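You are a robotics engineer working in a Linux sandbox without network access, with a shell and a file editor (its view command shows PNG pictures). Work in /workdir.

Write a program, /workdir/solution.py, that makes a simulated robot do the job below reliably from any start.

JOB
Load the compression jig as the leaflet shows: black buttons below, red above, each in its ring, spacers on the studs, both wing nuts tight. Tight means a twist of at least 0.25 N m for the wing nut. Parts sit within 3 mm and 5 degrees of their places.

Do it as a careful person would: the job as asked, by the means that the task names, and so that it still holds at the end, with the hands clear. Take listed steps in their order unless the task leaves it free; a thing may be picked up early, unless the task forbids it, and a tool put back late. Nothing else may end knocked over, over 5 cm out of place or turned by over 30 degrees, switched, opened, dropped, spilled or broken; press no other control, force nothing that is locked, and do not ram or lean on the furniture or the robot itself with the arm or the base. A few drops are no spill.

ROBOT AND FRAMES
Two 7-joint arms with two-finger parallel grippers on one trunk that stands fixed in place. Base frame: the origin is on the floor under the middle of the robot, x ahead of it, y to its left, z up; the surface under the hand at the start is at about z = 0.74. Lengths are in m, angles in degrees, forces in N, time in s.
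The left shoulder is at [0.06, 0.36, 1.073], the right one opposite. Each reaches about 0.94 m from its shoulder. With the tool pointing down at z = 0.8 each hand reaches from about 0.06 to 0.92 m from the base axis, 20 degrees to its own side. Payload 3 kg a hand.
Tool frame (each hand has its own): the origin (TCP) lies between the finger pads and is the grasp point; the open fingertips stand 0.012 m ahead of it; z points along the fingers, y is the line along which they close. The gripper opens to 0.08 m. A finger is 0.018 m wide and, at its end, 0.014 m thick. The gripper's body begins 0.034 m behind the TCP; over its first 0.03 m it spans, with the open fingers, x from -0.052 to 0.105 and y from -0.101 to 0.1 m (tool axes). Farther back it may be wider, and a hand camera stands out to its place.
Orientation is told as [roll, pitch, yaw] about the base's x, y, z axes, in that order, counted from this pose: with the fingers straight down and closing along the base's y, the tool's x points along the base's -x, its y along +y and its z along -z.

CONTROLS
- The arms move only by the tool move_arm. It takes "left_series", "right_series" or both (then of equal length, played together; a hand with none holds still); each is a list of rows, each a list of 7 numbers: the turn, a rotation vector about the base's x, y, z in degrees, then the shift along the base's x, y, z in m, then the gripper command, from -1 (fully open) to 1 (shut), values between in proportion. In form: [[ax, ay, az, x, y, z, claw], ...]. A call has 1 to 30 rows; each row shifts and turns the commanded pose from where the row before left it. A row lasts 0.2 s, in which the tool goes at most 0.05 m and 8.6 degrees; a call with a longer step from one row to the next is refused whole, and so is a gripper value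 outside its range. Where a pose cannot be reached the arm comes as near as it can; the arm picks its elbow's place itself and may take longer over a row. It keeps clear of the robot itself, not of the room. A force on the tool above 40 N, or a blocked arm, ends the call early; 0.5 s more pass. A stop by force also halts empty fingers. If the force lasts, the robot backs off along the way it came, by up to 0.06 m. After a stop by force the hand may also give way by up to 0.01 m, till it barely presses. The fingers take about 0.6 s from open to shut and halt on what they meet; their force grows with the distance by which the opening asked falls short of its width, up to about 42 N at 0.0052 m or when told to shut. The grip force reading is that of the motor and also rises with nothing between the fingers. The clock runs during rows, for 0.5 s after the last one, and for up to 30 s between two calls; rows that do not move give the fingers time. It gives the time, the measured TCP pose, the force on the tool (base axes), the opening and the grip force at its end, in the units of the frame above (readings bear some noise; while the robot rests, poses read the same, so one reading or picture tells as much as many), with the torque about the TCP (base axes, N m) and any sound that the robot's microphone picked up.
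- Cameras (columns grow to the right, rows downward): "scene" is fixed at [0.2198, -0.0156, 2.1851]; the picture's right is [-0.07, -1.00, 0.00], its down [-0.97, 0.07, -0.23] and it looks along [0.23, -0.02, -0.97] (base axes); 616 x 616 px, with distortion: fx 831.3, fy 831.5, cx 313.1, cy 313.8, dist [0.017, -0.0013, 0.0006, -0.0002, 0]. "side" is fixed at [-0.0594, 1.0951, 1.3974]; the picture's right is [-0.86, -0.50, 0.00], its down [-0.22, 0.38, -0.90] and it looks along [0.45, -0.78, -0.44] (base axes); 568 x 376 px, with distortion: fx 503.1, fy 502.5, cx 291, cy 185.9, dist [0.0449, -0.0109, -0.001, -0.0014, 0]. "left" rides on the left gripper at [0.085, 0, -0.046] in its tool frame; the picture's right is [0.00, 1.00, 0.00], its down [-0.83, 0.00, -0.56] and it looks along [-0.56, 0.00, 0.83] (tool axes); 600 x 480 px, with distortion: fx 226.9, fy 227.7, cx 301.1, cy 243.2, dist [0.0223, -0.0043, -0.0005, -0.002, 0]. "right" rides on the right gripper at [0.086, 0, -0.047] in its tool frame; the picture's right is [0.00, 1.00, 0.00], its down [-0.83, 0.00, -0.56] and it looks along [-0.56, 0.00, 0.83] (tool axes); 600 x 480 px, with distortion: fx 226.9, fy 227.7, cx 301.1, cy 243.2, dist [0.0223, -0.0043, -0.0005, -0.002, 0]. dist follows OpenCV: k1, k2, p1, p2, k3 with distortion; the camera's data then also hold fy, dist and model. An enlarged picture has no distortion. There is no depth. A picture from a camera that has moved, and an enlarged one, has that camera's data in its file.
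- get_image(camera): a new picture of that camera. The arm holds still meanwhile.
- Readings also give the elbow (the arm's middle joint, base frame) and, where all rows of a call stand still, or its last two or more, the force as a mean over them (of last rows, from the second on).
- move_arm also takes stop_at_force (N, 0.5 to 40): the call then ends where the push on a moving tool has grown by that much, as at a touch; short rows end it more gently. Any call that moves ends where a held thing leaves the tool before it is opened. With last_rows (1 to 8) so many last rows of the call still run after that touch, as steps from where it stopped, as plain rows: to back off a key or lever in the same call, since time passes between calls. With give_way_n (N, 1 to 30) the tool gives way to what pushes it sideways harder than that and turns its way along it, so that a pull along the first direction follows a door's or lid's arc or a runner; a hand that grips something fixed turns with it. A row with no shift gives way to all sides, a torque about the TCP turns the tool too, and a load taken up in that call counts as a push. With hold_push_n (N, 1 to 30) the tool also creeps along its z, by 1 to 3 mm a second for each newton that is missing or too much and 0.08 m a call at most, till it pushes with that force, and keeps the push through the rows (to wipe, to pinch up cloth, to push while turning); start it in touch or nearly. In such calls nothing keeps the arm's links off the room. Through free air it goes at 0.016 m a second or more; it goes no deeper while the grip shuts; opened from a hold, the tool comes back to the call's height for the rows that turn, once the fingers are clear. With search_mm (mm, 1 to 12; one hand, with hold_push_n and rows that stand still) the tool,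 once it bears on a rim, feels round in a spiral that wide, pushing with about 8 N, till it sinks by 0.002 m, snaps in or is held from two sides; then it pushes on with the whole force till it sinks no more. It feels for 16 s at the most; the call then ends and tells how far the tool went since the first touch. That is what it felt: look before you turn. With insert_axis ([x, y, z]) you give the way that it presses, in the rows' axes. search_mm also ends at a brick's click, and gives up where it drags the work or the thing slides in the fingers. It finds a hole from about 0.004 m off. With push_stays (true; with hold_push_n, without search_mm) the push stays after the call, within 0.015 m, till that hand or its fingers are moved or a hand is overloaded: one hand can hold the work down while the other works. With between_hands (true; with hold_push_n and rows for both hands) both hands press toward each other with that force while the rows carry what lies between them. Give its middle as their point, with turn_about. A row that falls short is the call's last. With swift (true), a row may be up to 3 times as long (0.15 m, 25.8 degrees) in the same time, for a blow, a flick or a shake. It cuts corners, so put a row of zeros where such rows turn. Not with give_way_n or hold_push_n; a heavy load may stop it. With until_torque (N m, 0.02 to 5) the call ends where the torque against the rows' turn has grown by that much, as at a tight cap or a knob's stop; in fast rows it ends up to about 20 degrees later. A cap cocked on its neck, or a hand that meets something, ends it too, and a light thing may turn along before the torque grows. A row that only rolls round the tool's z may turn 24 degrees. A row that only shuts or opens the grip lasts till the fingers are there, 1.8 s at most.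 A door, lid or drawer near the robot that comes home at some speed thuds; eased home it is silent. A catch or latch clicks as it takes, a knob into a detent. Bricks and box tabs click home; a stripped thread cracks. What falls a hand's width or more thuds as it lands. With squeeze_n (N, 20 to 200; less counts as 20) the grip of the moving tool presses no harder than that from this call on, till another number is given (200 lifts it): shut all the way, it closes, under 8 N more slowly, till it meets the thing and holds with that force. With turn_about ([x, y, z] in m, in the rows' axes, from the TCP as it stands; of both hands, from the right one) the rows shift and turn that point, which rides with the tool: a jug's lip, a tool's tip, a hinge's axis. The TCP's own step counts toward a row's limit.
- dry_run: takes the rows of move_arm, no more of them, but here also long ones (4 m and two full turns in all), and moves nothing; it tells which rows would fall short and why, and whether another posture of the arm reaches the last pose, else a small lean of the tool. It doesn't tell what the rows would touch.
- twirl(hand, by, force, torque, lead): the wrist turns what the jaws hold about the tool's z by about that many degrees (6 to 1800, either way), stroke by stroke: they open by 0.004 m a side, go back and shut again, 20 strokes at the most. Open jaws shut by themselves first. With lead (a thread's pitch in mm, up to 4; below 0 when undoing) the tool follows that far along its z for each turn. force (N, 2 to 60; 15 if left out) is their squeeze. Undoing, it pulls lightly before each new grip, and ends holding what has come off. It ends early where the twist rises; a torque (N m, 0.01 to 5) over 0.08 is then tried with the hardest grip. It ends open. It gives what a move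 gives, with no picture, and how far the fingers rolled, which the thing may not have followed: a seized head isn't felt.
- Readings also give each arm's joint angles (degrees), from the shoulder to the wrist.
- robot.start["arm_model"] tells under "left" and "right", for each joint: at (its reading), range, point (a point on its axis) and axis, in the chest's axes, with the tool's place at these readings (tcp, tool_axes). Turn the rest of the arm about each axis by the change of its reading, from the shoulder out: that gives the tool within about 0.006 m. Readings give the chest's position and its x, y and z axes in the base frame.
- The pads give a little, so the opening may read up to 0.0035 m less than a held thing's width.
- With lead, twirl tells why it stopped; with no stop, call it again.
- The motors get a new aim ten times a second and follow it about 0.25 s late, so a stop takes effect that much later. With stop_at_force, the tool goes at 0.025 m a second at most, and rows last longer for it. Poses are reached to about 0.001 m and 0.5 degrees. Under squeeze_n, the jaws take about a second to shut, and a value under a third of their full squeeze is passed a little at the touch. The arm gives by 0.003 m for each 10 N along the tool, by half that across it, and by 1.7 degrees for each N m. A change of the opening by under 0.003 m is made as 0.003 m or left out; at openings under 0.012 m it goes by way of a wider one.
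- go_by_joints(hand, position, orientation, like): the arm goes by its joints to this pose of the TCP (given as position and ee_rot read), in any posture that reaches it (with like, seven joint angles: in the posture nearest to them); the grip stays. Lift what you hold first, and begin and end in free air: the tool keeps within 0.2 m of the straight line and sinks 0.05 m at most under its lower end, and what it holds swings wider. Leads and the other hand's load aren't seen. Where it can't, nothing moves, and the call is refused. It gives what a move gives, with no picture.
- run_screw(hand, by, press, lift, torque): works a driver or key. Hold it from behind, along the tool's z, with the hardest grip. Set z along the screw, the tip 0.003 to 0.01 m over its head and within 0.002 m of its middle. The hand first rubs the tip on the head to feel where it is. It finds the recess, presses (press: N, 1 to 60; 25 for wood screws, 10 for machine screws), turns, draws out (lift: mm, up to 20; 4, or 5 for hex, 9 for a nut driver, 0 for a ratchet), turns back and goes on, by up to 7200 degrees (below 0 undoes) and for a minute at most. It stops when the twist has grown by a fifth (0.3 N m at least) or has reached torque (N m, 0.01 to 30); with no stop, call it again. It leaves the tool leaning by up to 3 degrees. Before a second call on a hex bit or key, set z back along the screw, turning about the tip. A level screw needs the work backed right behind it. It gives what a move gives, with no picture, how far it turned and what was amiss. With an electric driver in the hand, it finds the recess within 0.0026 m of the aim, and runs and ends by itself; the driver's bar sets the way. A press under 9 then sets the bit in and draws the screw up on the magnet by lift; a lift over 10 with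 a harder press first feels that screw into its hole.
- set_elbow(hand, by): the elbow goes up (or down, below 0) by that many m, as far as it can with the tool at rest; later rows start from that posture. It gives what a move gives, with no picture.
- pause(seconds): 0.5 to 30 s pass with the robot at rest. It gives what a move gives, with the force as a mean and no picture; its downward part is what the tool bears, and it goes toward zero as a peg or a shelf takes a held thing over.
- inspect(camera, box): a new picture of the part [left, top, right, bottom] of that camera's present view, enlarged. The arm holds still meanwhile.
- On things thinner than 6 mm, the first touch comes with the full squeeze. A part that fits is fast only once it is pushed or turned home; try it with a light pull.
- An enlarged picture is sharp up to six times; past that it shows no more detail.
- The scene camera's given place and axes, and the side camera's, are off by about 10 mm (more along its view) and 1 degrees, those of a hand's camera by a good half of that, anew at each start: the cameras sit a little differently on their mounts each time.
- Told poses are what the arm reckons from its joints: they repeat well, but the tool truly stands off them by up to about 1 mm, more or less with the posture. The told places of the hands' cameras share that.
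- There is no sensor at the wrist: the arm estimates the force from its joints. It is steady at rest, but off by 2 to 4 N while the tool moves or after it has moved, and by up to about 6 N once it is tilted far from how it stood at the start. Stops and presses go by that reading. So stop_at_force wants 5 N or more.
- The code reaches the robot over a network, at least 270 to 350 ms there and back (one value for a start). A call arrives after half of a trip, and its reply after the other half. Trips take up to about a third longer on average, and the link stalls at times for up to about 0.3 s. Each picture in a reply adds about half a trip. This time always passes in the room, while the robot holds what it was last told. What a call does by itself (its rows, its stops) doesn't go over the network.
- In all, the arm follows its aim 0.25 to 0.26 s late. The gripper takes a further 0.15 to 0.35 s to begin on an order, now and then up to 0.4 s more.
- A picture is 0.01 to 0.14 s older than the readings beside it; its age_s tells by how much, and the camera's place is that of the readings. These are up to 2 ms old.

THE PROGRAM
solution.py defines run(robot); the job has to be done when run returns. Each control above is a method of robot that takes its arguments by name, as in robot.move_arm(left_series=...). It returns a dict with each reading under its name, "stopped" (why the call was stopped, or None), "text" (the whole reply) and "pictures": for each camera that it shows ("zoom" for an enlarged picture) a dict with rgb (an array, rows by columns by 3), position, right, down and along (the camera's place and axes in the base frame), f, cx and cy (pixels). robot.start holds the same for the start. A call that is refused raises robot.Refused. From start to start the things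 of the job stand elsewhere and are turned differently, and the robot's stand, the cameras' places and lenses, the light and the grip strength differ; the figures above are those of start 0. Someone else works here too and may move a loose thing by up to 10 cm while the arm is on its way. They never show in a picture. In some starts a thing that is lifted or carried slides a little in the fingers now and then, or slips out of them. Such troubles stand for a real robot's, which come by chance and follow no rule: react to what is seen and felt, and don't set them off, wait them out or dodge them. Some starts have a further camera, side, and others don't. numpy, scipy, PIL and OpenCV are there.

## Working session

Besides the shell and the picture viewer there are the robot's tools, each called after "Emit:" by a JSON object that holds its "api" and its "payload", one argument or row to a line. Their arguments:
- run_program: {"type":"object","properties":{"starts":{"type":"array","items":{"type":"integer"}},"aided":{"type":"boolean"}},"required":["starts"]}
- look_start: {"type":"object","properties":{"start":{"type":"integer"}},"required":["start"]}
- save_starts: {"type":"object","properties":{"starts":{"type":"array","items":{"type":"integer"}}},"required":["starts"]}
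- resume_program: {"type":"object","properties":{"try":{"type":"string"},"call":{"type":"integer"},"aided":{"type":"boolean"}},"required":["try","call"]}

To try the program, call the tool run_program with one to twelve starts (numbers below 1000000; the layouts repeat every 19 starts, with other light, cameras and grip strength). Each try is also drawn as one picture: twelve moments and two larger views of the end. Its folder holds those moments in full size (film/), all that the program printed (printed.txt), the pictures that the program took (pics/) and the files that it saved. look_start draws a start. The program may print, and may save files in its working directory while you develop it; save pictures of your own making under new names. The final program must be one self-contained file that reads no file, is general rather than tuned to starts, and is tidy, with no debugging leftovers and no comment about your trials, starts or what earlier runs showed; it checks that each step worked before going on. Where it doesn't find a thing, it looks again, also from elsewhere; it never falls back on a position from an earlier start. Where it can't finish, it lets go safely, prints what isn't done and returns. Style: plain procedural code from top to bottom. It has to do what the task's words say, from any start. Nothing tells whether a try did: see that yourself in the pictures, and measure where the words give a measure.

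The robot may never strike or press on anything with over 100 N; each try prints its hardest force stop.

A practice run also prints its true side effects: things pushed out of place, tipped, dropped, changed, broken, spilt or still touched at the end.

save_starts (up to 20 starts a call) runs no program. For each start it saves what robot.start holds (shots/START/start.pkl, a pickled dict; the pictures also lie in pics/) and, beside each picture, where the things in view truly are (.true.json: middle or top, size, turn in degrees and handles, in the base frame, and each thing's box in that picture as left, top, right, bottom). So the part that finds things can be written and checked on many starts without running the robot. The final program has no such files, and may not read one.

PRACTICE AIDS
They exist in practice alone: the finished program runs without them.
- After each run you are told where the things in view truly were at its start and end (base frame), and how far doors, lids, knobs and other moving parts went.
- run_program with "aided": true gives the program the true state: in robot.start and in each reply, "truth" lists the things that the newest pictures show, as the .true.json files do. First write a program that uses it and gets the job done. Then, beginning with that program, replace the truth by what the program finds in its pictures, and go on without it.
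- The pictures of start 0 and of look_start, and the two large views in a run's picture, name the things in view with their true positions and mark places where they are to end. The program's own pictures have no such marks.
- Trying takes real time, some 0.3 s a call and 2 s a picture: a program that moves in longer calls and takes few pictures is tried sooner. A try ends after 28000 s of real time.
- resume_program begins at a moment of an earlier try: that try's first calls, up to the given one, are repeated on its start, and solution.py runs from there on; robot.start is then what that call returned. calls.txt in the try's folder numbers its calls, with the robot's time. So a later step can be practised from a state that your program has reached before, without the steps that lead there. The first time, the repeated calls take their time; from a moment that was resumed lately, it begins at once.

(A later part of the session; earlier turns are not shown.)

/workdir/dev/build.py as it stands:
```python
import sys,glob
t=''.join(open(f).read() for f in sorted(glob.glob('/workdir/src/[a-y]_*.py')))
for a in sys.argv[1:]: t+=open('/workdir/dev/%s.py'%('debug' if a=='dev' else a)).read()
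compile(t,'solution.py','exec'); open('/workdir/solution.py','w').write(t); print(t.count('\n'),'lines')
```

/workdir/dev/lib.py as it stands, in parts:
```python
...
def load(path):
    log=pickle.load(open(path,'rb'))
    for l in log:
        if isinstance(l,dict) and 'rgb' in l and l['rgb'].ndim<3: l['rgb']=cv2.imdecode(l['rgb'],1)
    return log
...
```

Emit:
{"api": "run_program", "payload": {
  "starts": [101,120,118,110,104,103,111,108,112,115],
  "aided": true
}}

```text
start 101: the program ran to its end; ended at 1359 s after 801 calls; force stops 0; side effects: none; picture: runs/053_start101/film.png
truly, at the start (base frame, m): compression jig middle [0.547, -0.058, 0.776], turned -77.0 degrees; spacer ring middle [0.726, 0.055, 0.745], turned 59.0 degrees; spacer ring middle [0.464, 0.053, 0.745], turned -180.0 degrees; rubber button middle [0.633, -0.167, 0.746], turned 6.0 degrees; rubber button middle [0.624, -0.355, 0.746], turned -89.0 degrees; rubber button middle [0.354, -0.198, 0.746], turned -15.0 degrees; middle plate middle [0.552, 0.173, 0.758], turned -91.0 degrees; spacer ring middle [0.434, 0.261, 0.745], turned 40.0 degrees; spacer ring middle [0.759, 0.216, 0.745], turned 26.0 degrees; rubber button middle [0.444, -0.352, 0.746], turned -73.0 degrees; rubber button middle [0.481, -0.262, 0.746], turned -82.0 degrees; rubber button middle [0.577, -0.392, 0.746], turned 180.0 degrees; top plate middle [0.632, 0.172, 0.758], turned -91.0 degrees; wing nut middle [0.57, -0.331, 0.75], turned -137.0 degrees; wing nut middle [0.582, -0.249, 0.75], turned 91.0 degrees; plate rest middle [0.592, 0.172, 0.747], turned -91.0 degrees
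truly, at the end (base frame, m): compression jig middle [0.546, -0.059, 0.776], turned -76.0 degrees; spacer ring middle [0.529, 0.006, 0.763], turned 118.0 degrees; spacer ring middle [0.562, -0.123, 0.763], turned 149.0 degrees; rubber button middle [0.547, -0.057, 0.764], turned -24.0 degrees; rubber button middle [0.539, -0.023, 0.764], turned 27.0 degrees; rubber button middle [0.555, -0.092, 0.764], turned 15.0 degrees; middle plate middle [0.545, -0.06, 0.774], turned -76.0 degrees; spacer ring middle [0.53, 0.006, 0.783], turned 25.0 degrees; spacer ring middle [0.562, -0.123, 0.783], turned -4.0 degrees; rubber button middle [0.554, -0.092, 0.784], turned -15.0 degrees; rubber button middle [0.546, -0.059, 0.784], turned 12.0 degrees; rubber button middle [0.537, -0.024, 0.784], turned -136.0 degrees; top plate middle [0.546, -0.058, 0.794], turned -76.0 degrees; wing nut middle [0.529, 0.006, 0.809], turned 165.0 degrees; wing nut middle [0.562, -0.124, 0.809], turned -128.0 degrees; leaflet middle [0.903, -0.106, 0.873], turned -96.0 degrees
Not done: a wing nut does not come off. Parts not in place: none. The wing nuts are not tight.

start 120: the program ran to its end; ended at 1347 s after 798 calls; force stops 0; side effects: none; picture: runs/053_start120/film.png
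truly, at the start (base frame, m): compression jig middle [0.547, -0.058, 0.776], turned -77.0 degrees; spacer ring middle [0.726, 0.055, 0.745], turned 59.0 degrees; spacer ring middle [0.464, 0.054, 0.745], turned -180.0 degrees; rubber button middle [0.633, -0.167, 0.746], turned 6.0 degrees; rubber button middle [0.624, -0.355, 0.746], turned -89.0 degrees; rubber button middle [0.354, -0.198, 0.746], turned -15.0 degrees; middle plate middle [0.552, 0.173, 0.758], turned -91.0 degrees; spacer ring middle [0.434, 0.261, 0.745], turned 40.0 degrees; spacer ring middle [0.759, 0.216, 0.745], turned 26.0 degrees; rubber button middle [0.444, -0.352, 0.746], turned -73.0 degrees; rubber button middle [0.481, -0.262, 0.746], turned -82.0 degrees; rubber button middle [0.577, -0.392, 0.746], turned 180.0 degrees; top plate middle [0.632, 0.172, 0.758], turned -91.0 degrees; wing nut middle [0.57, -0.331, 0.75], turned -137.0 degrees; wing nut middle [0.583, -0.249, 0.75], turned 91.0 degrees; plate rest middle [0.592, 0.172, 0.747], turned -91.0 degrees
truly, at the end (base frame, m): compression jig middle [0.548, -0.058, 0.776], turned -76.0 degrees; spacer ring middle [0.532, 0.007, 0.763], turned 79.0 degrees; spacer ring middle [0.564, -0.123, 0.763], turned 148.0 degrees; rubber button middle [0.548, -0.058, 0.764], turned -26.0 degrees; rubber button middle [0.54, -0.024, 0.764], turned 0.0 degrees; rubber button middle [0.557, -0.091, 0.764], turned -1.0 degrees; middle plate middle [0.548, -0.058, 0.774], turned -77.0 degrees; spacer ring middle [0.533, 0.007, 0.783], turned 24.0 degrees; spacer ring middle [0.563, -0.123, 0.783], turned -6.0 degrees; rubber button middle [0.558, -0.092, 0.784], turned -31.0 degrees; rubber button middle [0.548, -0.057, 0.784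], turned -37.0 degrees; rubber button middle [0.539, -0.023, 0.784], turned -151.0 degrees; top plate middle [0.548, -0.059, 0.794], turned -76.0 degrees; wing nut middle [0.532, 0.007, 0.809], turned 118.0 degrees; wing nut middle [0.564, -0.123, 0.809], turned -130.0 degrees; leaflet middle [0.903, -0.105, 0.873], turned -96.0 degrees
Not done: a wing nut does not come off. Parts not in place: none. The wing nuts are not tight.

start 118: the program ran to its end; ended at 1343 s after 765 calls; force stops 0; side effects: none; picture: runs/053_start118/film.png
truly, at the start (base frame, m): compression jig middle [0.518, 0.0, 0.776], turned -90.0 degrees; spacer ring middle [0.603, 0.417, 0.745], turned -44.0 degrees; spacer ring middle [0.65, 0.332, 0.745], turned 156.0 degrees; rubber button middle [0.587, -0.215, 0.746], turned -1.0 degrees; rubber button middle [0.397, -0.364, 0.746], turned -14.0 degrees; rubber button middle [0.658, 0.011, 0.746], turned -37.0 degrees; middle plate middle [0.466, 0.279, 0.758], turned -114.0 degrees; spacer ring middle [0.653, 0.404, 0.745], turned -12.0 degrees; spacer ring middle [0.411, 0.027, 0.745], turned 107.0 degrees; rubber button middle [0.45, -0.104, 0.746], turned -104.0 degrees; rubber button middle [0.584, -0.378, 0.746], turned -173.0 degrees; rubber button middle [0.404, -0.299, 0.746], turned 51.0 degrees; top plate middle [0.539, 0.247, 0.758], turned -114.0 degrees; wing nut middle [0.628, -0.271, 0.75], turned -62.0 degrees; wing nut middle [0.385, -0.048, 0.75], turned 88.0 degrees; plate rest middle [0.502, 0.263, 0.747], turned -114.0 degrees
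truly, at the end (base frame, m): compression jig middle [0.518, -0.001, 0.776], turned -89.0 degrees; spacer ring middle [0.518, 0.066, 0.783], turned -78.0 degrees; spacer ring middle [0.517, 0.066, 0.763], turned 109.0 degrees; rubber button middle [0.519, -0.035, 0.764], turned 0.0 degrees; rubber button middle [0.518, 0.035, 0.764], turned 32.0 degrees; rubber button middle [0.518, 0.0, 0.764], turned -96.0 degrees; middle plate middle [0.518, 0.0, 0.774], turned -89.0 degrees; spacer ring middle [0.518, -0.067, 0.783], turned -73.0 degrees; spacer ring middle [0.518, -0.068, 0.763], turned 123.0 degrees; rubber button middle [0.518, -0.001, 0.784], turned -74.0 degrees; rubber button middle [0.516, 0.035, 0.784], turned -125.0 degrees; rubber button middle [0.519, -0.035, 0.784], turned 66.0 degrees; top plate middle [0.519, -0.001, 0.794], turned -89.0 degrees; wing nut middle [0.517, 0.066, 0.809], turned 154.0 degrees; wing nut middle [0.518, -0.068, 0.809], turned -156.0 degrees; leaflet middle [0.846, 0.029, 0.873], turned -79.0 degrees
Not done: a wing nut does not come off. Parts not in place: none. The wing nuts are not tight.

start 110: the program ran to its end; ended at 2881 s after 1321 calls; force stops 0; side effects: none; picture: runs/053_start110/film.png
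truly, at the start (base frame, m): compression jig middle [0.718, 0.0, 0.776], turned -90.0 degrees; spacer ring middle [0.635, -0.067, 0.745], turned 58.0 degrees; spacer ring middle [0.724, 0.388, 0.745], turned 139.0 degrees; rubber button middle [0.692, -0.214, 0.746], turned 111.0 degrees; rubber button middle [0.549, -0.282, 0.746], turned 29.0 degrees; rubber button middle [0.536, -0.362, 0.746], turned 81.0 degrees; middle plate middle [0.772, 0.23, 0.758], turned -66.0 degrees; spacer ring middle [0.639, 0.111, 0.745], turned -120.0 degrees; spacer ring middle [0.656, 0.259, 0.745], turned -95.0 degrees; rubber button middle [0.807, -0.075, 0.746], turned -49.0 degrees; rubber button middle [0.635, -0.182, 0.746], turned -54.0 degrees; rubber button middle [0.679, -0.385, 0.746], turned -133.0 degrees; top plate middle [0.846, 0.262, 0.758], turned -66.0 degrees; wing nut middle [0.571, -0.055, 0.75], turned -117.0 degrees; wing nut middle [0.818, -0.192, 0.75], turned -147.0 degrees
truly, at the end (base frame, m): compression jig middle [0.722, 0.0, 0.776], turned -89.0 degrees; spacer ring middle [0.723, -0.066, 0.763], turned 120.0 degrees; spacer ring middle [0.721, 0.067, 0.783], turned 125.0 degrees; rubber button middle [0.723, 0.001, 0.764], turned -174.0 degrees; rubber button middle [0.723, -0.034, 0.764], turned 60.0 degrees; rubber button middle [0.722, 0.037, 0.764], turned 126.0 degrees; middle plate middle [0.722, 0.001, 0.774], turned -89.0 degrees; spacer ring middle [0.721, 0.067, 0.763], turned -150.0 degrees; spacer ring middle [0.723, -0.066, 0.783], turned -34.0 degrees; rubber button middle [0.722, 0.035, 0.784], turned -140.0 degrees; rubber button middle [0.722, -0.034, 0.784], turned 23.0 degrees; rubber button middle [0.722, 0.0,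 0.784], turned -86.0 degrees; top plate middle [0.723, 0.001, 0.794], turned 91.0 degrees; wing nut middle [0.723, -0.067, 0.809], turned -20.0 degrees; wing nut middle [0.722, 0.067, 0.809], turned -180.0 degrees
The jig is loaded and both wing nuts are tight.

start 104: the program ran to its end; ended at 2828 s after 1318 calls; force stops 1, the hardest at 40 N; side effects: none; picture: runs/053_start104/film.png
truly, at the start (base frame, m): compression jig middle [0.448, -0.281, 0.776], turned -29.0 degrees; spacer ring middle [0.373, -0.064, 0.745], turned 110.0 degrees; spacer ring middle [0.626, 0.36, 0.745], turned -21.0 degrees; rubber button middle [0.664, -0.239, 0.746], turned -9.0 degrees; rubber button middle [0.592, -0.226, 0.746], turned -33.0 degrees; rubber button middle [0.611, -0.332, 0.746], turned 154.0 degrees; middle plate middle [0.529, 0.157, 0.758], turned -97.0 degrees; spacer ring middle [0.453, 0.28, 0.745], turned 43.0 degrees; spacer ring middle [0.548, 0.279, 0.745], turned -100.0 degrees; rubber button middle [0.699, 0.185, 0.746], turned 166.0 degrees; rubber button middle [0.518, -0.06, 0.746], turned 7.0 degrees; rubber button middle [0.677, -0.4, 0.746], turned 38.0 degrees; top plate middle [0.608, 0.147, 0.758], turned -97.0 degrees; wing nut middle [0.508, -0.454, 0.75], turned 169.0 degrees; wing nut middle [0.599, -0.166, 0.75], turned -22.0 degrees; plate rest middle [0.569, 0.152, 0.747], turned -97.0 degrees
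truly, at the end (base frame, m): compression jig middle [0.439, -0.291, 0.776], turned -36.0 degrees; spacer ring middle [0.493, -0.331, 0.763], turned -18.0 degrees; spacer ring middle [0.384, -0.252, 0.783], turned -72.0 degrees; rubber button middle [0.411, -0.271, 0.764], turned -104.0 degrees; rubber button middle [0.439, -0.291, 0.764], turned -129.0 degrees; rubber button middle [0.467, -0.311, 0.764], turned 89.0 degrees; middle plate middle [0.439, -0.292, 0.774], turned 144.0 degrees; spacer ring middle [0.384, -0.253, 0.763], turned 8.0 degrees; spacer ring middle [0.493, -0.33, 0.783], turned 164.0 degrees; rubber button middle [0.438, -0.292, 0.784], turned 179.0 degrees; rubber button middle [0.41, -0.27, 0.784], turned 47.0 degrees; rubber button middle [0.467, -0.312, 0.784], turned -132.0 degrees; top plate middle [0.439, -0.292, 0.794], turned -35.0 degrees; wing nut middle [0.493, -0.331, 0.809], turned -18.0 degrees; wing nut middle [0.384, -0.252, 0.809], turned 24.0 degrees
The jig is loaded and both wing nuts are tight.

start 103: the program ran to its end; ended at 2686 s after 1248 calls; force stops 0; side effects: none; picture: runs/053_start103/film.png
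truly, at the start (base frame, m): compression jig middle [0.686, 0.068, 0.776], turned -61.0 degrees; spacer ring middle [0.519, 0.26, 0.745], turned 41.0 degrees; spacer ring middle [0.775, 0.274, 0.745], turned -72.0 degrees; rubber button middle [0.792, -0.095, 0.746], turned 78.0 degrees; rubber button middle [0.53, -0.025, 0.746], turned 35.0 degrees; rubber button middle [0.584, -0.067, 0.746], turned 94.0 degrees; middle plate middle [0.613, 0.265, 0.758], turned -90.0 degrees; spacer ring middle [0.652, 0.399, 0.745], turned -126.0 degrees; spacer ring middle [0.763, 0.354, 0.745], turned 77.0 degrees; rubber button middle [0.761, -0.199, 0.746], turned -144.0 degrees; rubber button middle [0.747, -0.323, 0.746], turned -114.0 degrees; rubber button middle [0.476, -0.163, 0.746], turned -83.0 degrees; top plate middle [0.693, 0.265, 0.758], turned -90.0 degrees; wing nut middle [0.528, -0.101, 0.75], turned -38.0 degrees; wing nut middle [0.676, -0.278, 0.75], turned 104.0 degrees; plate rest middle [0.653, 0.265, 0.747], turned -90.0 degrees
truly, at the end (base frame, m): compression jig middle [0.682, 0.067, 0.776], turned -60.0 degrees; spacer ring middle [0.649, 0.125, 0.763], turned 41.0 degrees; spacer ring middle [0.716, 0.01, 0.763], turned -103.0 degrees; rubber button middle [0.701, 0.038, 0.764], turned 92.0 degrees; rubber button middle [0.664, 0.098, 0.764], turned 81.0 degrees; rubber button middle [0.684, 0.067, 0.764], turned 124.0 degrees; middle plate middle [0.682, 0.066, 0.774], turned 120.0 degrees; spacer ring middle [0.649, 0.125, 0.783], turned -120.0 degrees; spacer ring middle [0.716, 0.01, 0.783], turned 76.0 degrees; rubber button middle [0.683, 0.069, 0.784], turned -56.0 degrees; rubber button middle [0.7, 0.037, 0.784], turned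 -125.0 degrees; rubber button middle [0.664, 0.097, 0.784], turned -52.0 degrees; top plate middle [0.681, 0.068, 0.794], turned -59.0 degrees; wing nut middle [0.716, 0.009, 0.809], turned -138.0 degrees; wing nut middle [0.648, 0.125, 0.809], turned 105.0 degrees
The jig is loaded and both wing nuts are tight.

start 111: the program ran to its end; ended at 3240 s after 1491 calls; force stops 1, the hardest at 40 N; side effects: none; picture: runs/053_start111/film.png
truly, at the start (base frame, m): compression jig middle [0.639, -0.189, 0.776], turned -79.0 degrees; spacer ring middle [0.719, -0.029, 0.745], turned 14.0 degrees; spacer ring middle [0.553, 0.28, 0.745], turned -175.0 degrees; rubber button middle [0.683, -0.4, 0.746], turned 140.0 degrees; rubber button middle [0.414, -0.123, 0.746], turned 34.0 degrees; rubber button middle [0.705, -0.514, 0.746], turned -114.0 degrees; middle plate middle [0.583, 0.096, 0.758], turned -96.0 degrees; spacer ring middle [0.69, 0.239, 0.745], turned 120.0 degrees; spacer ring middle [0.501, 0.097, 0.745], turned 162.0 degrees; rubber button middle [0.739, -0.26, 0.746], turned -54.0 degrees; rubber button middle [0.537, -0.368, 0.746], turned 99.0 degrees; rubber button middle [0.468, -0.139, 0.746], turned -175.0 degrees; top plate middle [0.663, 0.088, 0.758], turned -96.0 degrees; wing nut middle [0.502, -0.453, 0.75], turned -109.0 degrees; wing nut middle [0.66, -0.335, 0.75], turned -14.0 degrees; plate rest middle [0.623, 0.092, 0.747], turned -96.0 degrees
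truly, at the end (base frame, m): compression jig middle [0.64, -0.191, 0.776], turned -80.0 degrees; spacer ring middle [0.653, -0.257, 0.763], turned -37.0 degrees; spacer ring middle [0.629, -0.125, 0.783], turned -162.0 degrees; rubber button middle [0.641, -0.192, 0.764], turned 165.0 degrees; rubber button middle [0.647, -0.225, 0.764], turned -31.0 degrees; rubber button middle [0.635, -0.157, 0.764], turned -74.0 degrees; middle plate middle [0.641, -0.191, 0.774], turned 100.0 degrees; spacer ring middle [0.653, -0.257, 0.783], turned -179.0 degrees; spacer ring middle [0.629, -0.126, 0.763], turned 143.0 degrees; rubber button middle [0.641, -0.192, 0.784], turned 95.0 degrees; rubber button middle [0.634, -0.157, 0.784], turned -163.0 degrees; rubber button middle [0.647, -0.225, 0.784], turned -138.0 degrees; top plate middle [0.641, -0.192, 0.794], turned -80.0 degrees; wing nut middle [0.629, -0.125, 0.809], turned -31.0 degrees; wing nut middle [0.652, -0.257, 0.809], turned 172.0 degrees
The jig is loaded and both wing nuts are tight.

start 108: the program ran to its end; ended at 2808 s after 1328 calls; force stops 0; side effects: none; picture: runs/053_start108/film.png
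truly, at the start (base frame, m): compression jig middle [0.4, 0.094, 0.776], turned 165.0 degrees; spacer ring middle [0.656, 0.435, 0.745], turned 42.0 degrees; spacer ring middle [0.44, 0.182, 0.745], turned -19.0 degrees; rubber button middle [0.302, -0.221, 0.746], turned -36.0 degrees; rubber button middle [0.588, 0.112, 0.746], turned 150.0 degrees; rubber button middle [0.559, -0.02, 0.746], turned 119.0 degrees; middle plate middle [0.565, 0.242, 0.758], turned -71.0 degrees; spacer ring middle [0.413, 0.284, 0.745], turned 48.0 degrees; spacer ring middle [0.483, 0.475, 0.745], turned -142.0 degrees; rubber button middle [0.542, 0.046, 0.746], turned -26.0 degrees; rubber button middle [0.479, -0.078, 0.746], turned 54.0 degrees; rubber button middle [0.526, -0.165, 0.746], turned -171.0 degrees; top plate middle [0.641, 0.267, 0.758], turned -71.0 degrees; wing nut middle [0.534, -0.253, 0.75], turned 175.0 degrees; wing nut middle [0.656, 0.036, 0.75], turned 157.0 degrees; plate rest middle [0.603, 0.255, 0.747], turned -71.0 degrees
truly, at the end (base frame, m): compression jig middle [0.395, 0.089, 0.776], turned 166.0 degrees; spacer ring middle [0.33, 0.104, 0.783], turned 0.0 degrees; spacer ring middle [0.46, 0.073, 0.763], turned 13.0 degrees; rubber button middle [0.362, 0.097, 0.764], turned 146.0 degrees; rubber button middle [0.394, 0.088, 0.764], turned 167.0 degrees; rubber button middle [0.428, 0.079, 0.764], turned -164.0 degrees; middle plate middle [0.395, 0.088, 0.774], turned -14.0 degrees; spacer ring middle [0.331, 0.105, 0.763], turned 45.0 degrees; spacer ring middle [0.46, 0.074, 0.783], turned 127.0 degrees; rubber button middle [0.395, 0.089, 0.784], turned -6.0 degrees; rubber button middle [0.43, 0.08, 0.784], turned 134.0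 degrees; rubber button middle [0.361, 0.098, 0.784], turned -24.0 degrees; top plate middle [0.395, 0.089, 0.794], turned 166.0 degrees; wing nut middle [0.33, 0.105, 0.809], turned -123.0 degrees; wing nut middle [0.46, 0.073, 0.809], turned 174.0 degrees
The jig is loaded and both wing nuts are tight.

start 112: the program ran to its end; ended at 2827 s after 1307 calls; force stops 0; side effects: none; picture: runs/053_start112/film.png
truly, at the start (base frame, m): compression jig middle [0.622, -0.069, 0.776], turned -23.0 degrees; spacer ring middle [0.806, -0.038, 0.745], turned 169.0 degrees; spacer ring middle [0.549, 0.354, 0.745], turned -82.0 degrees; rubber button middle [0.607, -0.459, 0.746], turned -78.0 degrees; rubber button middle [0.877, -0.059, 0.746], turned 168.0 degrees; rubber button middle [0.713, -0.254, 0.746], turned 113.0 degrees; middle plate middle [0.706, 0.17, 0.758], turned -80.0 degrees; spacer ring middle [0.88, 0.093, 0.745], turned 164.0 degrees; spacer ring middle [0.567, 0.103, 0.745], turned 99.0 degrees; rubber button middle [0.807, -0.304, 0.746], turned 48.0 degrees; rubber button middle [0.772, -0.09, 0.746], turned 162.0 degrees; rubber button middle [0.791, -0.204, 0.746], turned 126.0 degrees; top plate middle [0.785, 0.184, 0.758], turned -80.0 degrees; wing nut middle [0.644, -0.281, 0.75], turned -59.0 degrees; wing nut middle [0.886, -0.258, 0.75], turned 96.0 degrees; plate rest middle [0.746, 0.177, 0.747], turned -80.0 degrees
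truly, at the end (base frame, m): compression jig middle [0.62, -0.072, 0.776], turned -25.0 degrees; spacer ring middle [0.68, -0.1, 0.763], turned 178.0 degrees; spacer ring middle [0.56, -0.044, 0.783], turned -138.0 degrees; rubber button middle [0.589, -0.057, 0.764], turned 46.0 degrees; rubber button middle [0.652, -0.086, 0.764], turned 172.0 degrees; rubber button middle [0.62, -0.072, 0.764], turned 148.0 degrees; middle plate middle [0.62, -0.072, 0.774], turned -25.0 degrees; spacer ring middle [0.681, -0.1, 0.783], turned -40.0 degrees; spacer ring middle [0.56, -0.044, 0.763], turned 136.0 degrees; rubber button middle [0.619, -0.072, 0.784], turned 83.0 degrees; rubber button middle [0.589, -0.057, 0.784], turned -104.0 degrees; rubber button middle [0.652, -0.087, 0.784], turned -80.0 degrees; top plate middle [0.62, -0.073, 0.794], turned 155.0 degrees; wing nut middle [0.681, -0.101, 0.809], turned -14.0 degrees; wing nut middle [0.559, -0.044, 0.809], turned 8.0 degrees
The jig is loaded and both wing nuts are tight.

start 115: the program ran to its end; ended at 2818 s after 1304 calls; force stops 0; side effects: none; picture: runs/053_start115/film.png
truly, at the start (base frame, m): compression jig middle [0.642, 0.038, 0.776], turned -1.0 degrees; spacer ring middle [0.768, 0.348, 0.745], turned 55.0 degrees; spacer ring middle [0.685, 0.293, 0.745], turned -141.0 degrees; rubber button middle [0.735, -0.187, 0.746], turned 22.0 degrees; rubber button middle [0.712, -0.131, 0.746], turned 56.0 degrees; rubber button middle [0.724, -0.464, 0.746], turned -52.0 degrees; middle plate middle [0.768, 0.211, 0.758], turned -106.0 degrees; spacer ring middle [0.878, 0.436, 0.745], turned 120.0 degrees; spacer ring middle [0.612, 0.355, 0.745],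 turned -124.0 degrees; rubber button middle [0.64, -0.278, 0.746], turned -111.0 degrees; rubber button middle [0.768, -0.097, 0.746], turned -54.0 degrees; rubber button middle [0.859, 0.055, 0.746], turned -73.0 degrees; top plate middle [0.844, 0.189, 0.758], turned -106.0 degrees; wing nut middle [0.84, -0.333, 0.75], turned 64.0 degrees; wing nut middle [0.834, -0.106, 0.75], turned -15.0 degrees; plate rest middle [0.806, 0.2, 0.747], turned -106.0 degrees
truly, at the end (base frame, m): compression jig middle [0.637, 0.031, 0.776], turned -6.0 degrees; spacer ring middle [0.703, 0.024, 0.783], turned 42.0 degrees; spacer ring middle [0.703, 0.023, 0.763], turned -164.0 degrees; rubber button middle [0.672, 0.027, 0.764], turned -44.0 degrees; rubber button middle [0.637, 0.032, 0.764], turned -25.0 degrees; rubber button middle [0.603, 0.035, 0.764], turned -156.0 degrees; middle plate middle [0.637, 0.031, 0.774], turned -6.0 degrees; spacer ring middle [0.571, 0.038, 0.783], turned -44.0 degrees; spacer ring middle [0.571, 0.038, 0.763], turned -160.0 degrees; rubber button middle [0.672, 0.027, 0.784], turned -101.0 degrees; rubber button middle [0.602, 0.034, 0.784], turned -29.0 degrees; rubber button middle [0.637, 0.031, 0.784], turned -8.0 degrees; top plate middle [0.636, 0.03, 0.794], turned 174.0 degrees; wing nut middle [0.571, 0.038, 0.809], turned 131.0 degrees; wing nut middle [0.704, 0.024, 0.809], turned -103.0 degrees
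The jig is loaded and both wing nuts are tight.
```

```bash
cd /workdir; python3 dev/build.py; for n in 101 120 118 110 104 103 111 108 112 115; do echo "== $n"; grep -E "button_offset" runs/053_start$n/log.txt | sed 's/.*-> //' | awk '{printf "%.1f ", $1*1000; if (NR%6==0) print ""}'; grep -E "EVAL|FORCED|ODDSTOP|^unload|SOUND" runs/053_start$n/log.txt | cut -c1-220; done; grep -A40 "^unload" runs/053_start101/log.txt | tail -22 | cut -c1-200
```

```text
1661 lines
== 101
2.7 1.5 2.5 1.1 0.5 1.1 
EVAL worst 2.5: 2.2 2.5 1.1 0.0 1.2 1.1 n-0.5 n-0.5
unload  seat(black 0 <0.4 -0.5 18.0|-0.0 0.0 0.0>)  @532
EVAL worst 2.5: 2.2 2.5 1.1 0.0 1.2 1.1 n-0.5 n-0.5
== 120
0.2 1.5 0.7 1.1 2.0 1.0 
EVAL worst 1.7: 0.0 0.5 1.1 1.0 1.2 1.5 n-0.5 n-0.5
FORCED
unload  seat(black 0 <0.0 -0.2 18.0|-0.0 -0.0 0.0>)  @529
EVAL worst 1.7: 0.0 0.5 1.1 1.0 1.2 1.5 n-0.5 n-0.5
== 118
0.5 1.0 0.2 1.2 1.2 2.1 
EVAL worst 1.9: 1.0 1.2 1.1 0.0 1.7 1.1 n-0.5 n-0.5
FORCED
unload  seat(black 0 <0.5 0.1 18.0|-0.0 0.0 -0.0>)  @496
EVAL worst 1.9: 1.0 1.2 1.1 0.0 1.7 1.1 n-0.5 n-0.5
== 110
0.6 0.5 1.1 1.7 1.5 1.9 
0.8 0.9 1.7 0.8 0.8 1.4 
EVAL worst 1.2: 1.0 0.0 1.0 0.0 1.0 1.0 n-0.5 n-0.5
FORCED
unload  seat(black 0 <-0.2 -0.1 18.0|-0.0 -0.0 0.0>)  @513
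EVAL worst 2.1: 1.4 2.1 1.1 0.0 0.6 1.2 n-0.5 n-0.5
EVAL worst 2.1: 1.4 2.1 1.1 0.0 0.6 1.2 n-0.5 n-0.5
== 104
0.0 0.2 0.4 1.6 0.6 0.9 
0.2 0.8 0.6 1.3 0.2 1.2 
      ODDSTOP @141 t280 stopped in row 14 (right hand): the held thing left the tool; the commanded pose is now the measured one [450.0 -179.1 855.0|0.1 0.0 8.2] [450.1 600.2 1050.6|-0.1 0.1 -13.4]
      SOUND ['thud']
EVAL worst 1.7: 1.0 0.8 0.9 1.0 0.8 0.9 n-0.5 n-0.5
FORCED
unload  seat(black 0 <0.2 0.0 18.0|-0.0 0.0 0.0>)  @540
      ODDSTOP @908 t1994 stopped in row 1 (right hand): the force on the tool passed its limit at 40 N (the readings are from after the stop); the commanded pose is now the me [399.4 -479.6 753.2|0.0 -0.3 -14.5] [450.2 6
      ODDSTOP @1122 t2406 stopped in row 3 (right hand): the held thing left the tool; the commanded pose is now the measured one [359.9 -142.2 843.9|-0.1 0.5 60.7] [449.8 600.0 1050.2|0.0 0.0 -13.5]
EVAL worst 1.6: 0.0 0.7 0.7 1.4 0.8 0.5 n-0.5 n-0.5
EVAL worst 1.6: 0.0 0.7 0.7 1.4 0.8 0.5 n-0.5 n-0.5
== 103
1.7 1.1 0.5 0.2 0.4 1.7 
1.7 1.5 1.1 1.9 1.2 0.5 
EVAL worst 2.2: 2.2 0.6 0.6 0.0 0.9 0.6 n-0.5 n-0.5
FORCED
unload  seat(black 0 <-0.9 -0.7 18.0|-0.0 -0.0 0.0>)  @482
EVAL worst 2.4: 2.0 0.9 2.0 2.2 0.6 0.6 n-0.5 n-0.5
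EVAL worst 2.4: 2.0 0.9 2.0 2.2 0.6 0.6 n-0.5 n-0.5
== 111
1.4 0.6 0.6 0.5 0.4 0.8 
0.9 0.7 0.6 0.8 0.8 0.4 
EVAL worst 1.7: 1.0 1.2 0.5 1.4 0.5 0.5 n-0.5 n-0.5
FORCED
unload  seat(black 0 <-0.9 -0.2 18.0|-0.0 -0.0 0.0>)  @477
      ODDSTOP @858 t1845 stopped in row 16 (right hand): the held thing left the tool; the commanded pose is now the measured one [552.1 -260.0 855.1|0.1 0.1 59.2] [450.0 599.7 1050.2|-0.1 0.3 -13.2]
      SOUND ['thud']
      ODDSTOP @1140 t2487 stopped in row 4 (right hand): the force on the tool passed its limit at 40 N (the readings are from after the stop); the commanded pose is now the me [556.6 -311.3 769.3|0.0 0.2 39.9] [449.7 60
EVAL worst 1.7: 1.4 1.2 1.0 1.4 0.5 1.0 n-0.5 n-0.5
EVAL worst 1.7: 1.4 1.2 1.0 1.4 0.5 1.0 n-0.5 n-0.5
== 108
0.5 0.5 0.6 0.2 1.6 1.5 
1.7 1.6 0.6 0.2 1.4 0.8 
      ODDSTOP @52 t111 stopped in row 4 (right hand): the held thing left the tool; the commanded pose is now the measured one [407.0 272.2 853.6|0.0 -0.2 105.0] [450.3 600.4 1049.9|0.0 0.2 -13.6]
      ODDSTOP @122 t247 stopped in row 14 (left hand): the held thing left the tool; the commanded pose is now the measured one [450.1 -599.9 1050.4|-0.1 -0.1 13.4] [356.9 58.4 855.0|-0.2 0.0 -27.6]
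      SOUND ['thud']
      ODDSTOP @191 t376 stopped in row 4 (left hand): the held thing left the tool; the commanded pose is now the measured one [450.2 -599.7 1050.5|0.0 0.0 13.1] [647.0 427.6 854.9|0.3 0.2 -45.9]
EVAL worst 2.0: 1.0 0.5 1.1 0.0 1.9 0.5 n-0.5 n-0.5
FORCED
unload  seat(black 0 <-0.2 -0.0 18.0|0.0 -0.0 0.0>)  @547
      ODDSTOP @917 t1968 stopped in row 11 (right hand): the held thing left the tool; the commanded pose is now the measured one [380.3 299.6 767.5|-0.2 -0.1 169.4] [450.2 600.2 1050.1|0.1 -0.2 -13.3]
      SOUND ['thud']
EVAL worst 1.8: 1.4 1.8 1.1 0.0 1.2 0.5 n-0.5 n-0.5
EVAL worst 1.8: 1.4 1.8 1.1 0.0 1.2 0.5 n-0.5 n-0.5
== 112
0.4 0.4 0.4 0.2 0.6 1.3 
0.2 0.8 0.5 0.6 1.1 0.5 
EVAL worst 2.4: 1.0 0.8 0.8 0.0 2.3 0.8 n-0.5 n-0.5
FORCED
unload  seat(black 0 <-0.1 0.3 18.0|-0.0 -0.0 0.0>)  @546
      ODDSTOP @1019 t2203 stopped in row 1 (right hand): the held thing left the tool; the commanded pose is now the measured one [621.7 -72.3 811.3|0.2 0.0 156.2] [450.1 599.8 1049.7|0.0 0.1 -13.4]
EVAL worst 1.4: 0.0 0.8 0.8 1.0 0.8 0.3 n-0.5 n-0.5
EVAL worst 1.4: 0.0 0.8 0.8 1.0 0.8 0.3 n-0.5 n-0.5
== 115
1.7 0.6 0.5 1.1 1.2 0.7 
1.4 0.8 0.6 0.6 0.5 0.8 
      ODDSTOP @98 t208 stopped in row 16 (right hand): the held thing left the tool; the commanded pose is now the measured one [615.6 2.0 854.6|-0.1 0.3 0.9] [450.0 599.8 1050.2|-0.1 -0.1 -13.5]
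EVAL worst 1.4: 1.0 1.0 1.2 0.0 1.0 1.2 n-0.5 n-0.5
FORCED
unload  seat(black 0 <0.7 -1.1 18.0|-0.0 -0.0 0.0>)  @521
EVAL worst 1.7: 1.0 0.9 0.4 0.0 0.7 0.4 n-0.5 n-0.5
EVAL worst 1.7: 1.0 0.9 0.4 0.0 0.7 0.4 n-0.5 n-0.5
    stroke  seat(nut -66 <-66.6 -0.0 57.9|0.0 -0.0 -52.0>) -180 20  @548
      move r [562.8 -122.3 845.0|0.0 0.0 74.4] -> the arm fell short off 63.1 52.8 -74.7|62.6 at [499.7 -175.1 919.7|0.9 -14.1 11.8] w31.9 F[-0.4, -2.6, 1.7] M0.14 DRIFT 165 [10.1, 18.9, 17.8, 116.0, 
      set_jaws  right 0.032 -> 0.0319 at [499.4 -174.8 919.8|0.9 -14.1 11.7] w31.9 F[-0.6, -2.7, 2.2] M0.31
      move r [499.6 -175.0 959.7|0.9 -14.1 11.8] step=0.03-> the arm fell short off 1.4 0.4 32.3|0.8 at [498.2 -175.4 927.4|1.0 -14.9 11.6] w31.9 F[1.1, -2.5, 0.6] M0.13 DRIFT 165 [9.7, 17.5, 18.2, 11
    -> stroke (0 False)
    see_nut  seat(nut -66 <-66.6 -0.0 57.9|0.0 -0.0 -52.0>)  @551
      move r [562.8 -122.3 865.0|0.0 -0.0 9.4] -> the arm fell short off 62.3 51.5 -58.6|14.9 at [500.5 -173.8 923.6|1.0 -14.9 11.6] w31.9 F[-0.4, -3.0, 1.7] M0.19 DRIFT 164 [10.0, 18.2, 18.0, 116.2, 
      fit (v146) jig -> (<546.8 -57.3 740.0|0.0 0.0 103.9> 0.793) vs truth [0.8 1.7 0.5] tilt 0 yaw -76.0
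      fit (v146) nut -> (<562.8 -122.0 797.9|0.1 -0.1 52.1> 0.858) vs truth [ 0.8  2.  -0.6] tilt 0 yaw -128.0
    -> see_nut True
    stroke  seat(nut -66 <-66.6 -0.0 57.9|0.1 -0.1 -51.8>) -180 20  @553
      move r [562.7 -121.9 845.0|0.0 0.0 74.6] -> the arm fell short off 59.7 48.9 -73.5|59.6 at [503.0 -170.8 918.5|1.4 -14.4 15.0] w31.9 F[-0.1, -2.4, 2.5] M0.2 DRIFT 166 [7.2, 19.7, 20.7, 115.3, 16
      set_jaws  right 0.032 -> 0.0319 at [503.0 -171.3 918.5|1.5 -14.4 14.9] w31.9 F[0.2, -2.2, 2.6] M0.21
      move r [503.0 -170.9 958.5|1.4 -14.4 15.0] step=0.03-> the arm fell short off 0.8 0.7 32.2|0.5 at [502.2 -171.6 926.3|1.5 -14.9 14.9] w31.9 F[-0.8, -2.2, 1.1] M0.1 DRIFT 165 [6.2, 18.6, 21.7, 11
    -> stroke (0 False)
    see_nut  seat(nut -66 <-66.6 -0.0 57.9|0.1 -0.1 -51.8>)  @556
      move r [562.7 -121.9 865.0|-0.0 0.0 9.6] -> the arm fell short off 58.4 47.9 -57.0|14.9 at [504.3 -169.8 922.0|1.5 -14.9 14.9] w31.9 F[-0.3, -2.6, 2.3] M0.22 DRIFT 165 [6.6, 19.3, 21.5, 115.3, 1
      fit (v147) jig -> (<546.5 -57.4 740.0|0.0 0.0 103.9> 0.802) vs truth [0.5 1.6 0.5] tilt 0 yaw -76.0
      fit (v147) nut -> (<562.5 -122.1 797.9|0.1 -0.1 51.9> 0.814) vs truth [ 0.5  1.8 -0.6] tilt 0 yaw -128.0
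    -> see_nut True
    stroke  seat(nut -66 <-66.7 -0.0 57.9|0.1 -0.1 -52.0>) -180 20  @558
      move r [562.5 -122.0 845.0|0.0 0.0 74.4] -> the arm fell short off 56.4 45.9 -73.2|56.5 at [506.1 -167.9 918.2|1.4 -14.5 17.9] w31.9 F[-0.1, -1.8, 1.1] M0.2 DRIFT 165 [5.2, 20.5, 22.9, 114.4, 16
```

```bash
cd /workdir; for n in 101 120 118; do echo == $n; grep -A32 "^crept_buttons" runs/053_start$n/log.txt | grep -E "move|ELBOW|unload" | cut -c1-330 | head -14; done; echo; grep -c DRIFT runs/05[23]*/log.txt | tr '\n' ' '; python3 - <<'E'
import pickle
st=pickle.load(open('/workdir/shots/6/start.pkl','rb'))
print(st['arm_model']['right'])
E
```

```text
== 101
  move r [594.3 -56.5 820.0|0.0 -30.0 181.8] -> None off -0.3 -0.2 0.5|0.3
  move r [589.3 -36.3 820.0|0.0 -30.0 205.8] -> None off -0.2 0.1 0.0|0.1
  move r [499.3 -79.8 820.0|0.0 -30.0 25.8] -> None off 0.4 -0.2 -0.1|0.3 DRIFT 118 [67.7, 29.0, -25.2, 126.3, 133.8, 1.4, -110.9]
  move r [494.3 -59.6 820.0|0.0 -30.0 1.8] -> None off 0.0 -0.4 -0.2|0.2 DRIFT 121 [72.8, 36.5, -25.2, 117.0, 138.5, -13.6, -87.8]
unload  seat(black 0 <0.4 -0.5 18.0|-0.0 0.0 0.0>)  @532
    move r [489.2 -249.7 1080.0|0.0 14.0 0.0] -> the arm fell short off -2.8 -133.8 160.6|31.9 at [492.0 -115.9 919.4|0.2 -17.9 1.1] w0.0 F[0.3, -1.4, 1.1] M0.12 DRIFT 160 [38.8, 20.7, -3.0, 112.8, 163.3, -32.7, -132.0]
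    move r [699.2 -329.7 1080.0|0.0 14.0 0.0] -> the arm fell short off 205.2 -210.7 159.3|31.8 at [494.0 -119.0 920.7|0.3 -17.8 1.0] w0.0 F[0.1, -1.8, 1.1] M0.25 DRIFT 161 [37.9, 20.6, -2.7, 112.8, 163.6, -32.8, -132.8]
    move r [679.2 -49.7 1080.0|0.0 14.0 -0.0] -> the arm fell short off 182.9 69.0 158.5|31.7 at [496.3 -118.7 921.5|0.7 -17.7 1.4] w0.0 F[-0.8, -2.2, 1.2] M0.23 DRIFT 162 [36.7, 20.6, -1.9, 112.4, 164.4, -32.7, -134.4]
    move r [450.0 -600.0 1050.0|0.0 0.0 13.4] -> the arm fell short off -39.1 -415.5 113.4|15.8 at [489.1 -184.5 936.6|1.0 -15.8 2.7] w0.0 F[0.6, -1.1, 1.2] M0.16 DRIFT 163 [17.5, 14.3, 10.3, 119.3, 164.8, -32.6, -143.9]
    move l [489.2 249.7 1080.0|0.0 14.0 -0.0] -> None off 0.2 0.5 -0.2|0.2
    move l [699.2 329.7 1080.0|0.0 14.0 -0.0] -> None off 0.3 -0.1 -0.2|0.2
    move l [679.2 49.7 1080.0|0.0 14.0 -0.0] -> None off -0.0 0.1 0.1|0.1
      move l [450.0 600.0 1050.0|0.0 0.0 -13.4] -> None off -0.3 0.1 -0.4|0.2
      move r [561.5 -123.9 865.0|0.0 0.0 -2.5] -> the arm fell short off 69.9 58.3 -67.2|15.8 at [491.6 -182.2 932.2|0.9 -15.8 2.7] w31.9 F[-0.3, -1.6, 2.9] M0.25 DRIFT 163 [17.7, 15.1, 10.3, 118.8, 164.3, -32.4, -143.2]
== 120
  move r [598.5 -55.5 820.0|0.0 -30.0 182.0] -> None off 0.3 0.7 0.0|0.2
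  move r [593.5 -35.3 820.0|0.0 -30.0 206.0] -> None off 0.4 0.0 -0.5|0.2
  move r [503.6 -79.1 820.0|0.0 -30.0 26.0] -> None off -0.0 0.0 -0.6|0.3 DRIFT 134 [58.5, 28.3, -18.3, 122.9, 145.8, -1.3, -127.1]
  move r [498.5 -58.9 820.0|0.0 -30.0 2.0] -> None off -0.1 0.7 -0.6|0.2 DRIFT 122 [71.5, 36.4, -24.6, 116.3, 139.5, -13.6, -89.9]
unload  seat(black 0 <0.0 -0.2 18.0|-0.0 -0.0 0.0>)  @529
    move r [483.3 -244.9 1080.0|0.0 14.0 0.0] -> the arm fell short off -10.1 -130.8 161.5|32.1 at [493.4 -114.1 918.5|0.5 -18.1 1.3] w0.0 F[0.6, 0.0, 1.7] M0.08 DRIFT 160 [38.6, 20.9, -2.7, 112.7, 163.2, -32.3, -132.1]
    move r [693.3 -324.9 1080.0|0.0 14.0 0.0] -> the arm fell short off 198.1 -207.4 160.3|31.6 at [495.2 -117.5 919.7|0.8 -17.6 1.2] w0.0 F[0.4, 1.0, 2.3] M0.05 DRIFT 162 [36.9, 20.8, -1.9, 112.5, 164.3, -32.7, -133.9]
    move r [673.3 -44.9 1080.0|0.0 14.0 -0.0] -> the arm fell short off 177.3 72.2 160.0|31.6 at [496.0 -117.1 920.0|0.7 -17.6 1.2] w0.0 F[0.4, 0.8, 2.6] M-0.05 DRIFT 162 [36.8, 20.9, -1.8, 112.2, 164.3, -32.8, -133.9]
    move r [450.0 -600.0 1050.0|-0.0 0.0 13.4] -> the arm fell short off -39.2 -416.6 114.3|15.9 at [489.2 -183.4 935.7|1.0 -15.9 2.9] w0.0 F[0.5, -0.8, 2.8] M-0.04 DRIFT 163 [17.6, 14.4, 10.3, 119.2, 164.8, -32.6, -144.0]
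    move l [483.3 244.9 1080.0|0.0 14.0 -0.0] -> None off 0.4 -1.0 -0.6|0.2
    move l [693.3 324.9 1080.0|0.0 14.0 -0.0] -> None off -0.1 -1.1 0.3|0.2
    move l [673.3 44.9 1080.0|0.0 14.0 -0.0] -> None off 0.6 0.3 -0.1|0.2
      move l [450.0 600.0 1050.0|0.0 0.0 -13.4] -> None off -0.6 1.6 -0.1|0.2
== 118
  move r [566.9 -9.8 820.0|0.0 -30.0 168.8] -> None off 0.1 0.4 -0.1|0.2
  move r [566.6 10.9 820.0|0.0 -30.0 192.8] -> None off -0.1 0.1 -0.5|0.1
  move r [469.1 -11.2 820.0|0.0 -30.0 12.8] -> None off -0.4 -0.3 -0.6|0.2 DRIFT 123 [76.2, 35.8, -24.0, 116.3, 139.3, -11.6, -95.2]
  move r [468.8 9.6 820.0|0.0 -30.0 -11.2] -> None off 0.4 -0.1 -0.3|0.2 DRIFT 137 [72.6, 44.2, -19.4, 100.6, 149.4, -29.9, -83.6]
unload  seat(black 0 <0.5 0.1 18.0|-0.0 0.0 -0.0>)  @496
    move r [455.6 -247.1 1080.0|0.0 14.0 -0.0] -> the arm fell short off -10.0 -212.6 188.4|37.2 at [465.6 -34.5 891.6|0.7 -23.2 -9.3] w0.0 F[0.2, 1.3, 0.7] M-0.06 DRIFT 156 [67.0, 30.4, -21.3, 107.0, 163.6, -32.6, -108.3]
    move r [665.6 -327.1 1080.0|0.0 14.0 0.0] -> the arm fell short off 194.4 -283.4 184.7|36.1 at [471.2 -43.7 895.3|1.2 -22.1 -9.1] w0.0 F[1.6, -0.4, 0.0] M-0.02 DRIFT 158 [63.6, 29.0, -19.5, 107.4, 164.4, -32.5, -111.4]
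    move r [645.6 -47.1 1080.0|0.0 14.0 -0.0] -> the arm fell short off 172.3 -2.1 182.4|36.1 at [473.3 -45.0 897.6|1.1 -22.1 -9.1] w0.0 F[0.6, 0.3, -0.3] M-0.11 DRIFT 158 [63.1, 28.9, -19.3, 107.3, 164.4, -32.7, -111.7]
    move r [450.0 -600.0 1050.0|0.0 0.0 13.4] -> the arm fell short off -14.4 -360.0 101.6|14.8 at [464.4 -240.0 948.4|1.3 -14.8 -1.2] w0.0 F[0.1, 0.9, 0.5] M-0.05 DRIFT 163 [-5.1, 7.8, 27.4, 127.2, 164.8, -32.5, -145.4]
    move l [455.6 247.1 1080.0|0.0 14.0 0.0] -> None off 0.3 0.5 0.4|0.3
    move l [665.6 327.1 1080.0|0.0 14.0 -0.0] -> None off 0.0 -0.6 0.8|0.2
    move l [645.6 47.1 1080.0|0.0 14.0 -0.0] -> None off 0.5 0.2 0.0|0.1
      move l [450.0 600.0 1050.0|0.0 0.0 -13.4] -> None off 0.0 -0.3 -0.4|0.2

runs/052_start100/log.txt:1 runs/052_start101/log.txt:0 runs/052_start102/log.txt:3 runs/052_start103/log.txt:1 runs/052_start104/log.txt:7 runs/052_start105/log.txt:4 runs/052_start106/log.txt:0 runs/052_start107/log.txt:0 runs/052_start108/log.txt:3 runs/052_start109/log.txt:3 runs/052_start110/log.txt:0 runs/052_start112/log.txt:3 runs/053_start101/log.txt:160 runs/053_start103/log.txt:3 runs/053_start104/log.txt:83 runs/053_start108/log.txt:93 runs/053_start110/log.txt:1 runs/053_start111/log.txt:44 runs/053_start112/log.txt:45 runs/053_start115/log.txt:10 runs/053_start118/log.txt:168 runs/053_start120/log.txt:172 {'at': [2.96, -18.87, 4.78, 143.83, 1.94, 54.91, 6.48], 'range': [[-164.0, 164.0], [-99.0, 99.0], [-164.0, 164.0], [6.0, 174.0], [-164.0, 164.0], [-33.0, 179.0], [-209.0, 119.0]], 'point': [[0.06, -0.36, 0.0], [0.06, -0.36, 0.0], [-0.0421, -0.3653, 0.299], [0.0353, -0.3544, 0.3256], [0.3945, -0.3114, 0.1729], [0.3945, -0.3114, 0.1729], [0.4821, -0.3015, 0.066]], 'axis': [[0.0, 0.0, 1.0], [-0.0516, 0.9987, 0.0], [-0.323, -0.0167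, 0.9462], [-0.1302, 0.9911, -0.0269], [0.814, 0.0913, -0.5737], [-0.1109, 0.9938, 0.0008], [0.0014, 0.0009, -1.0]], 'slides': [False, False, False, False, False, False, False], 'tcp': [0.4823, -0.3014, -0.034], 'tool_axes': [[-1.0, 0.002, -0.0014], [0.002, 1.0, 0.0009], [0.0014, 0.0009, -1.0]]}
```

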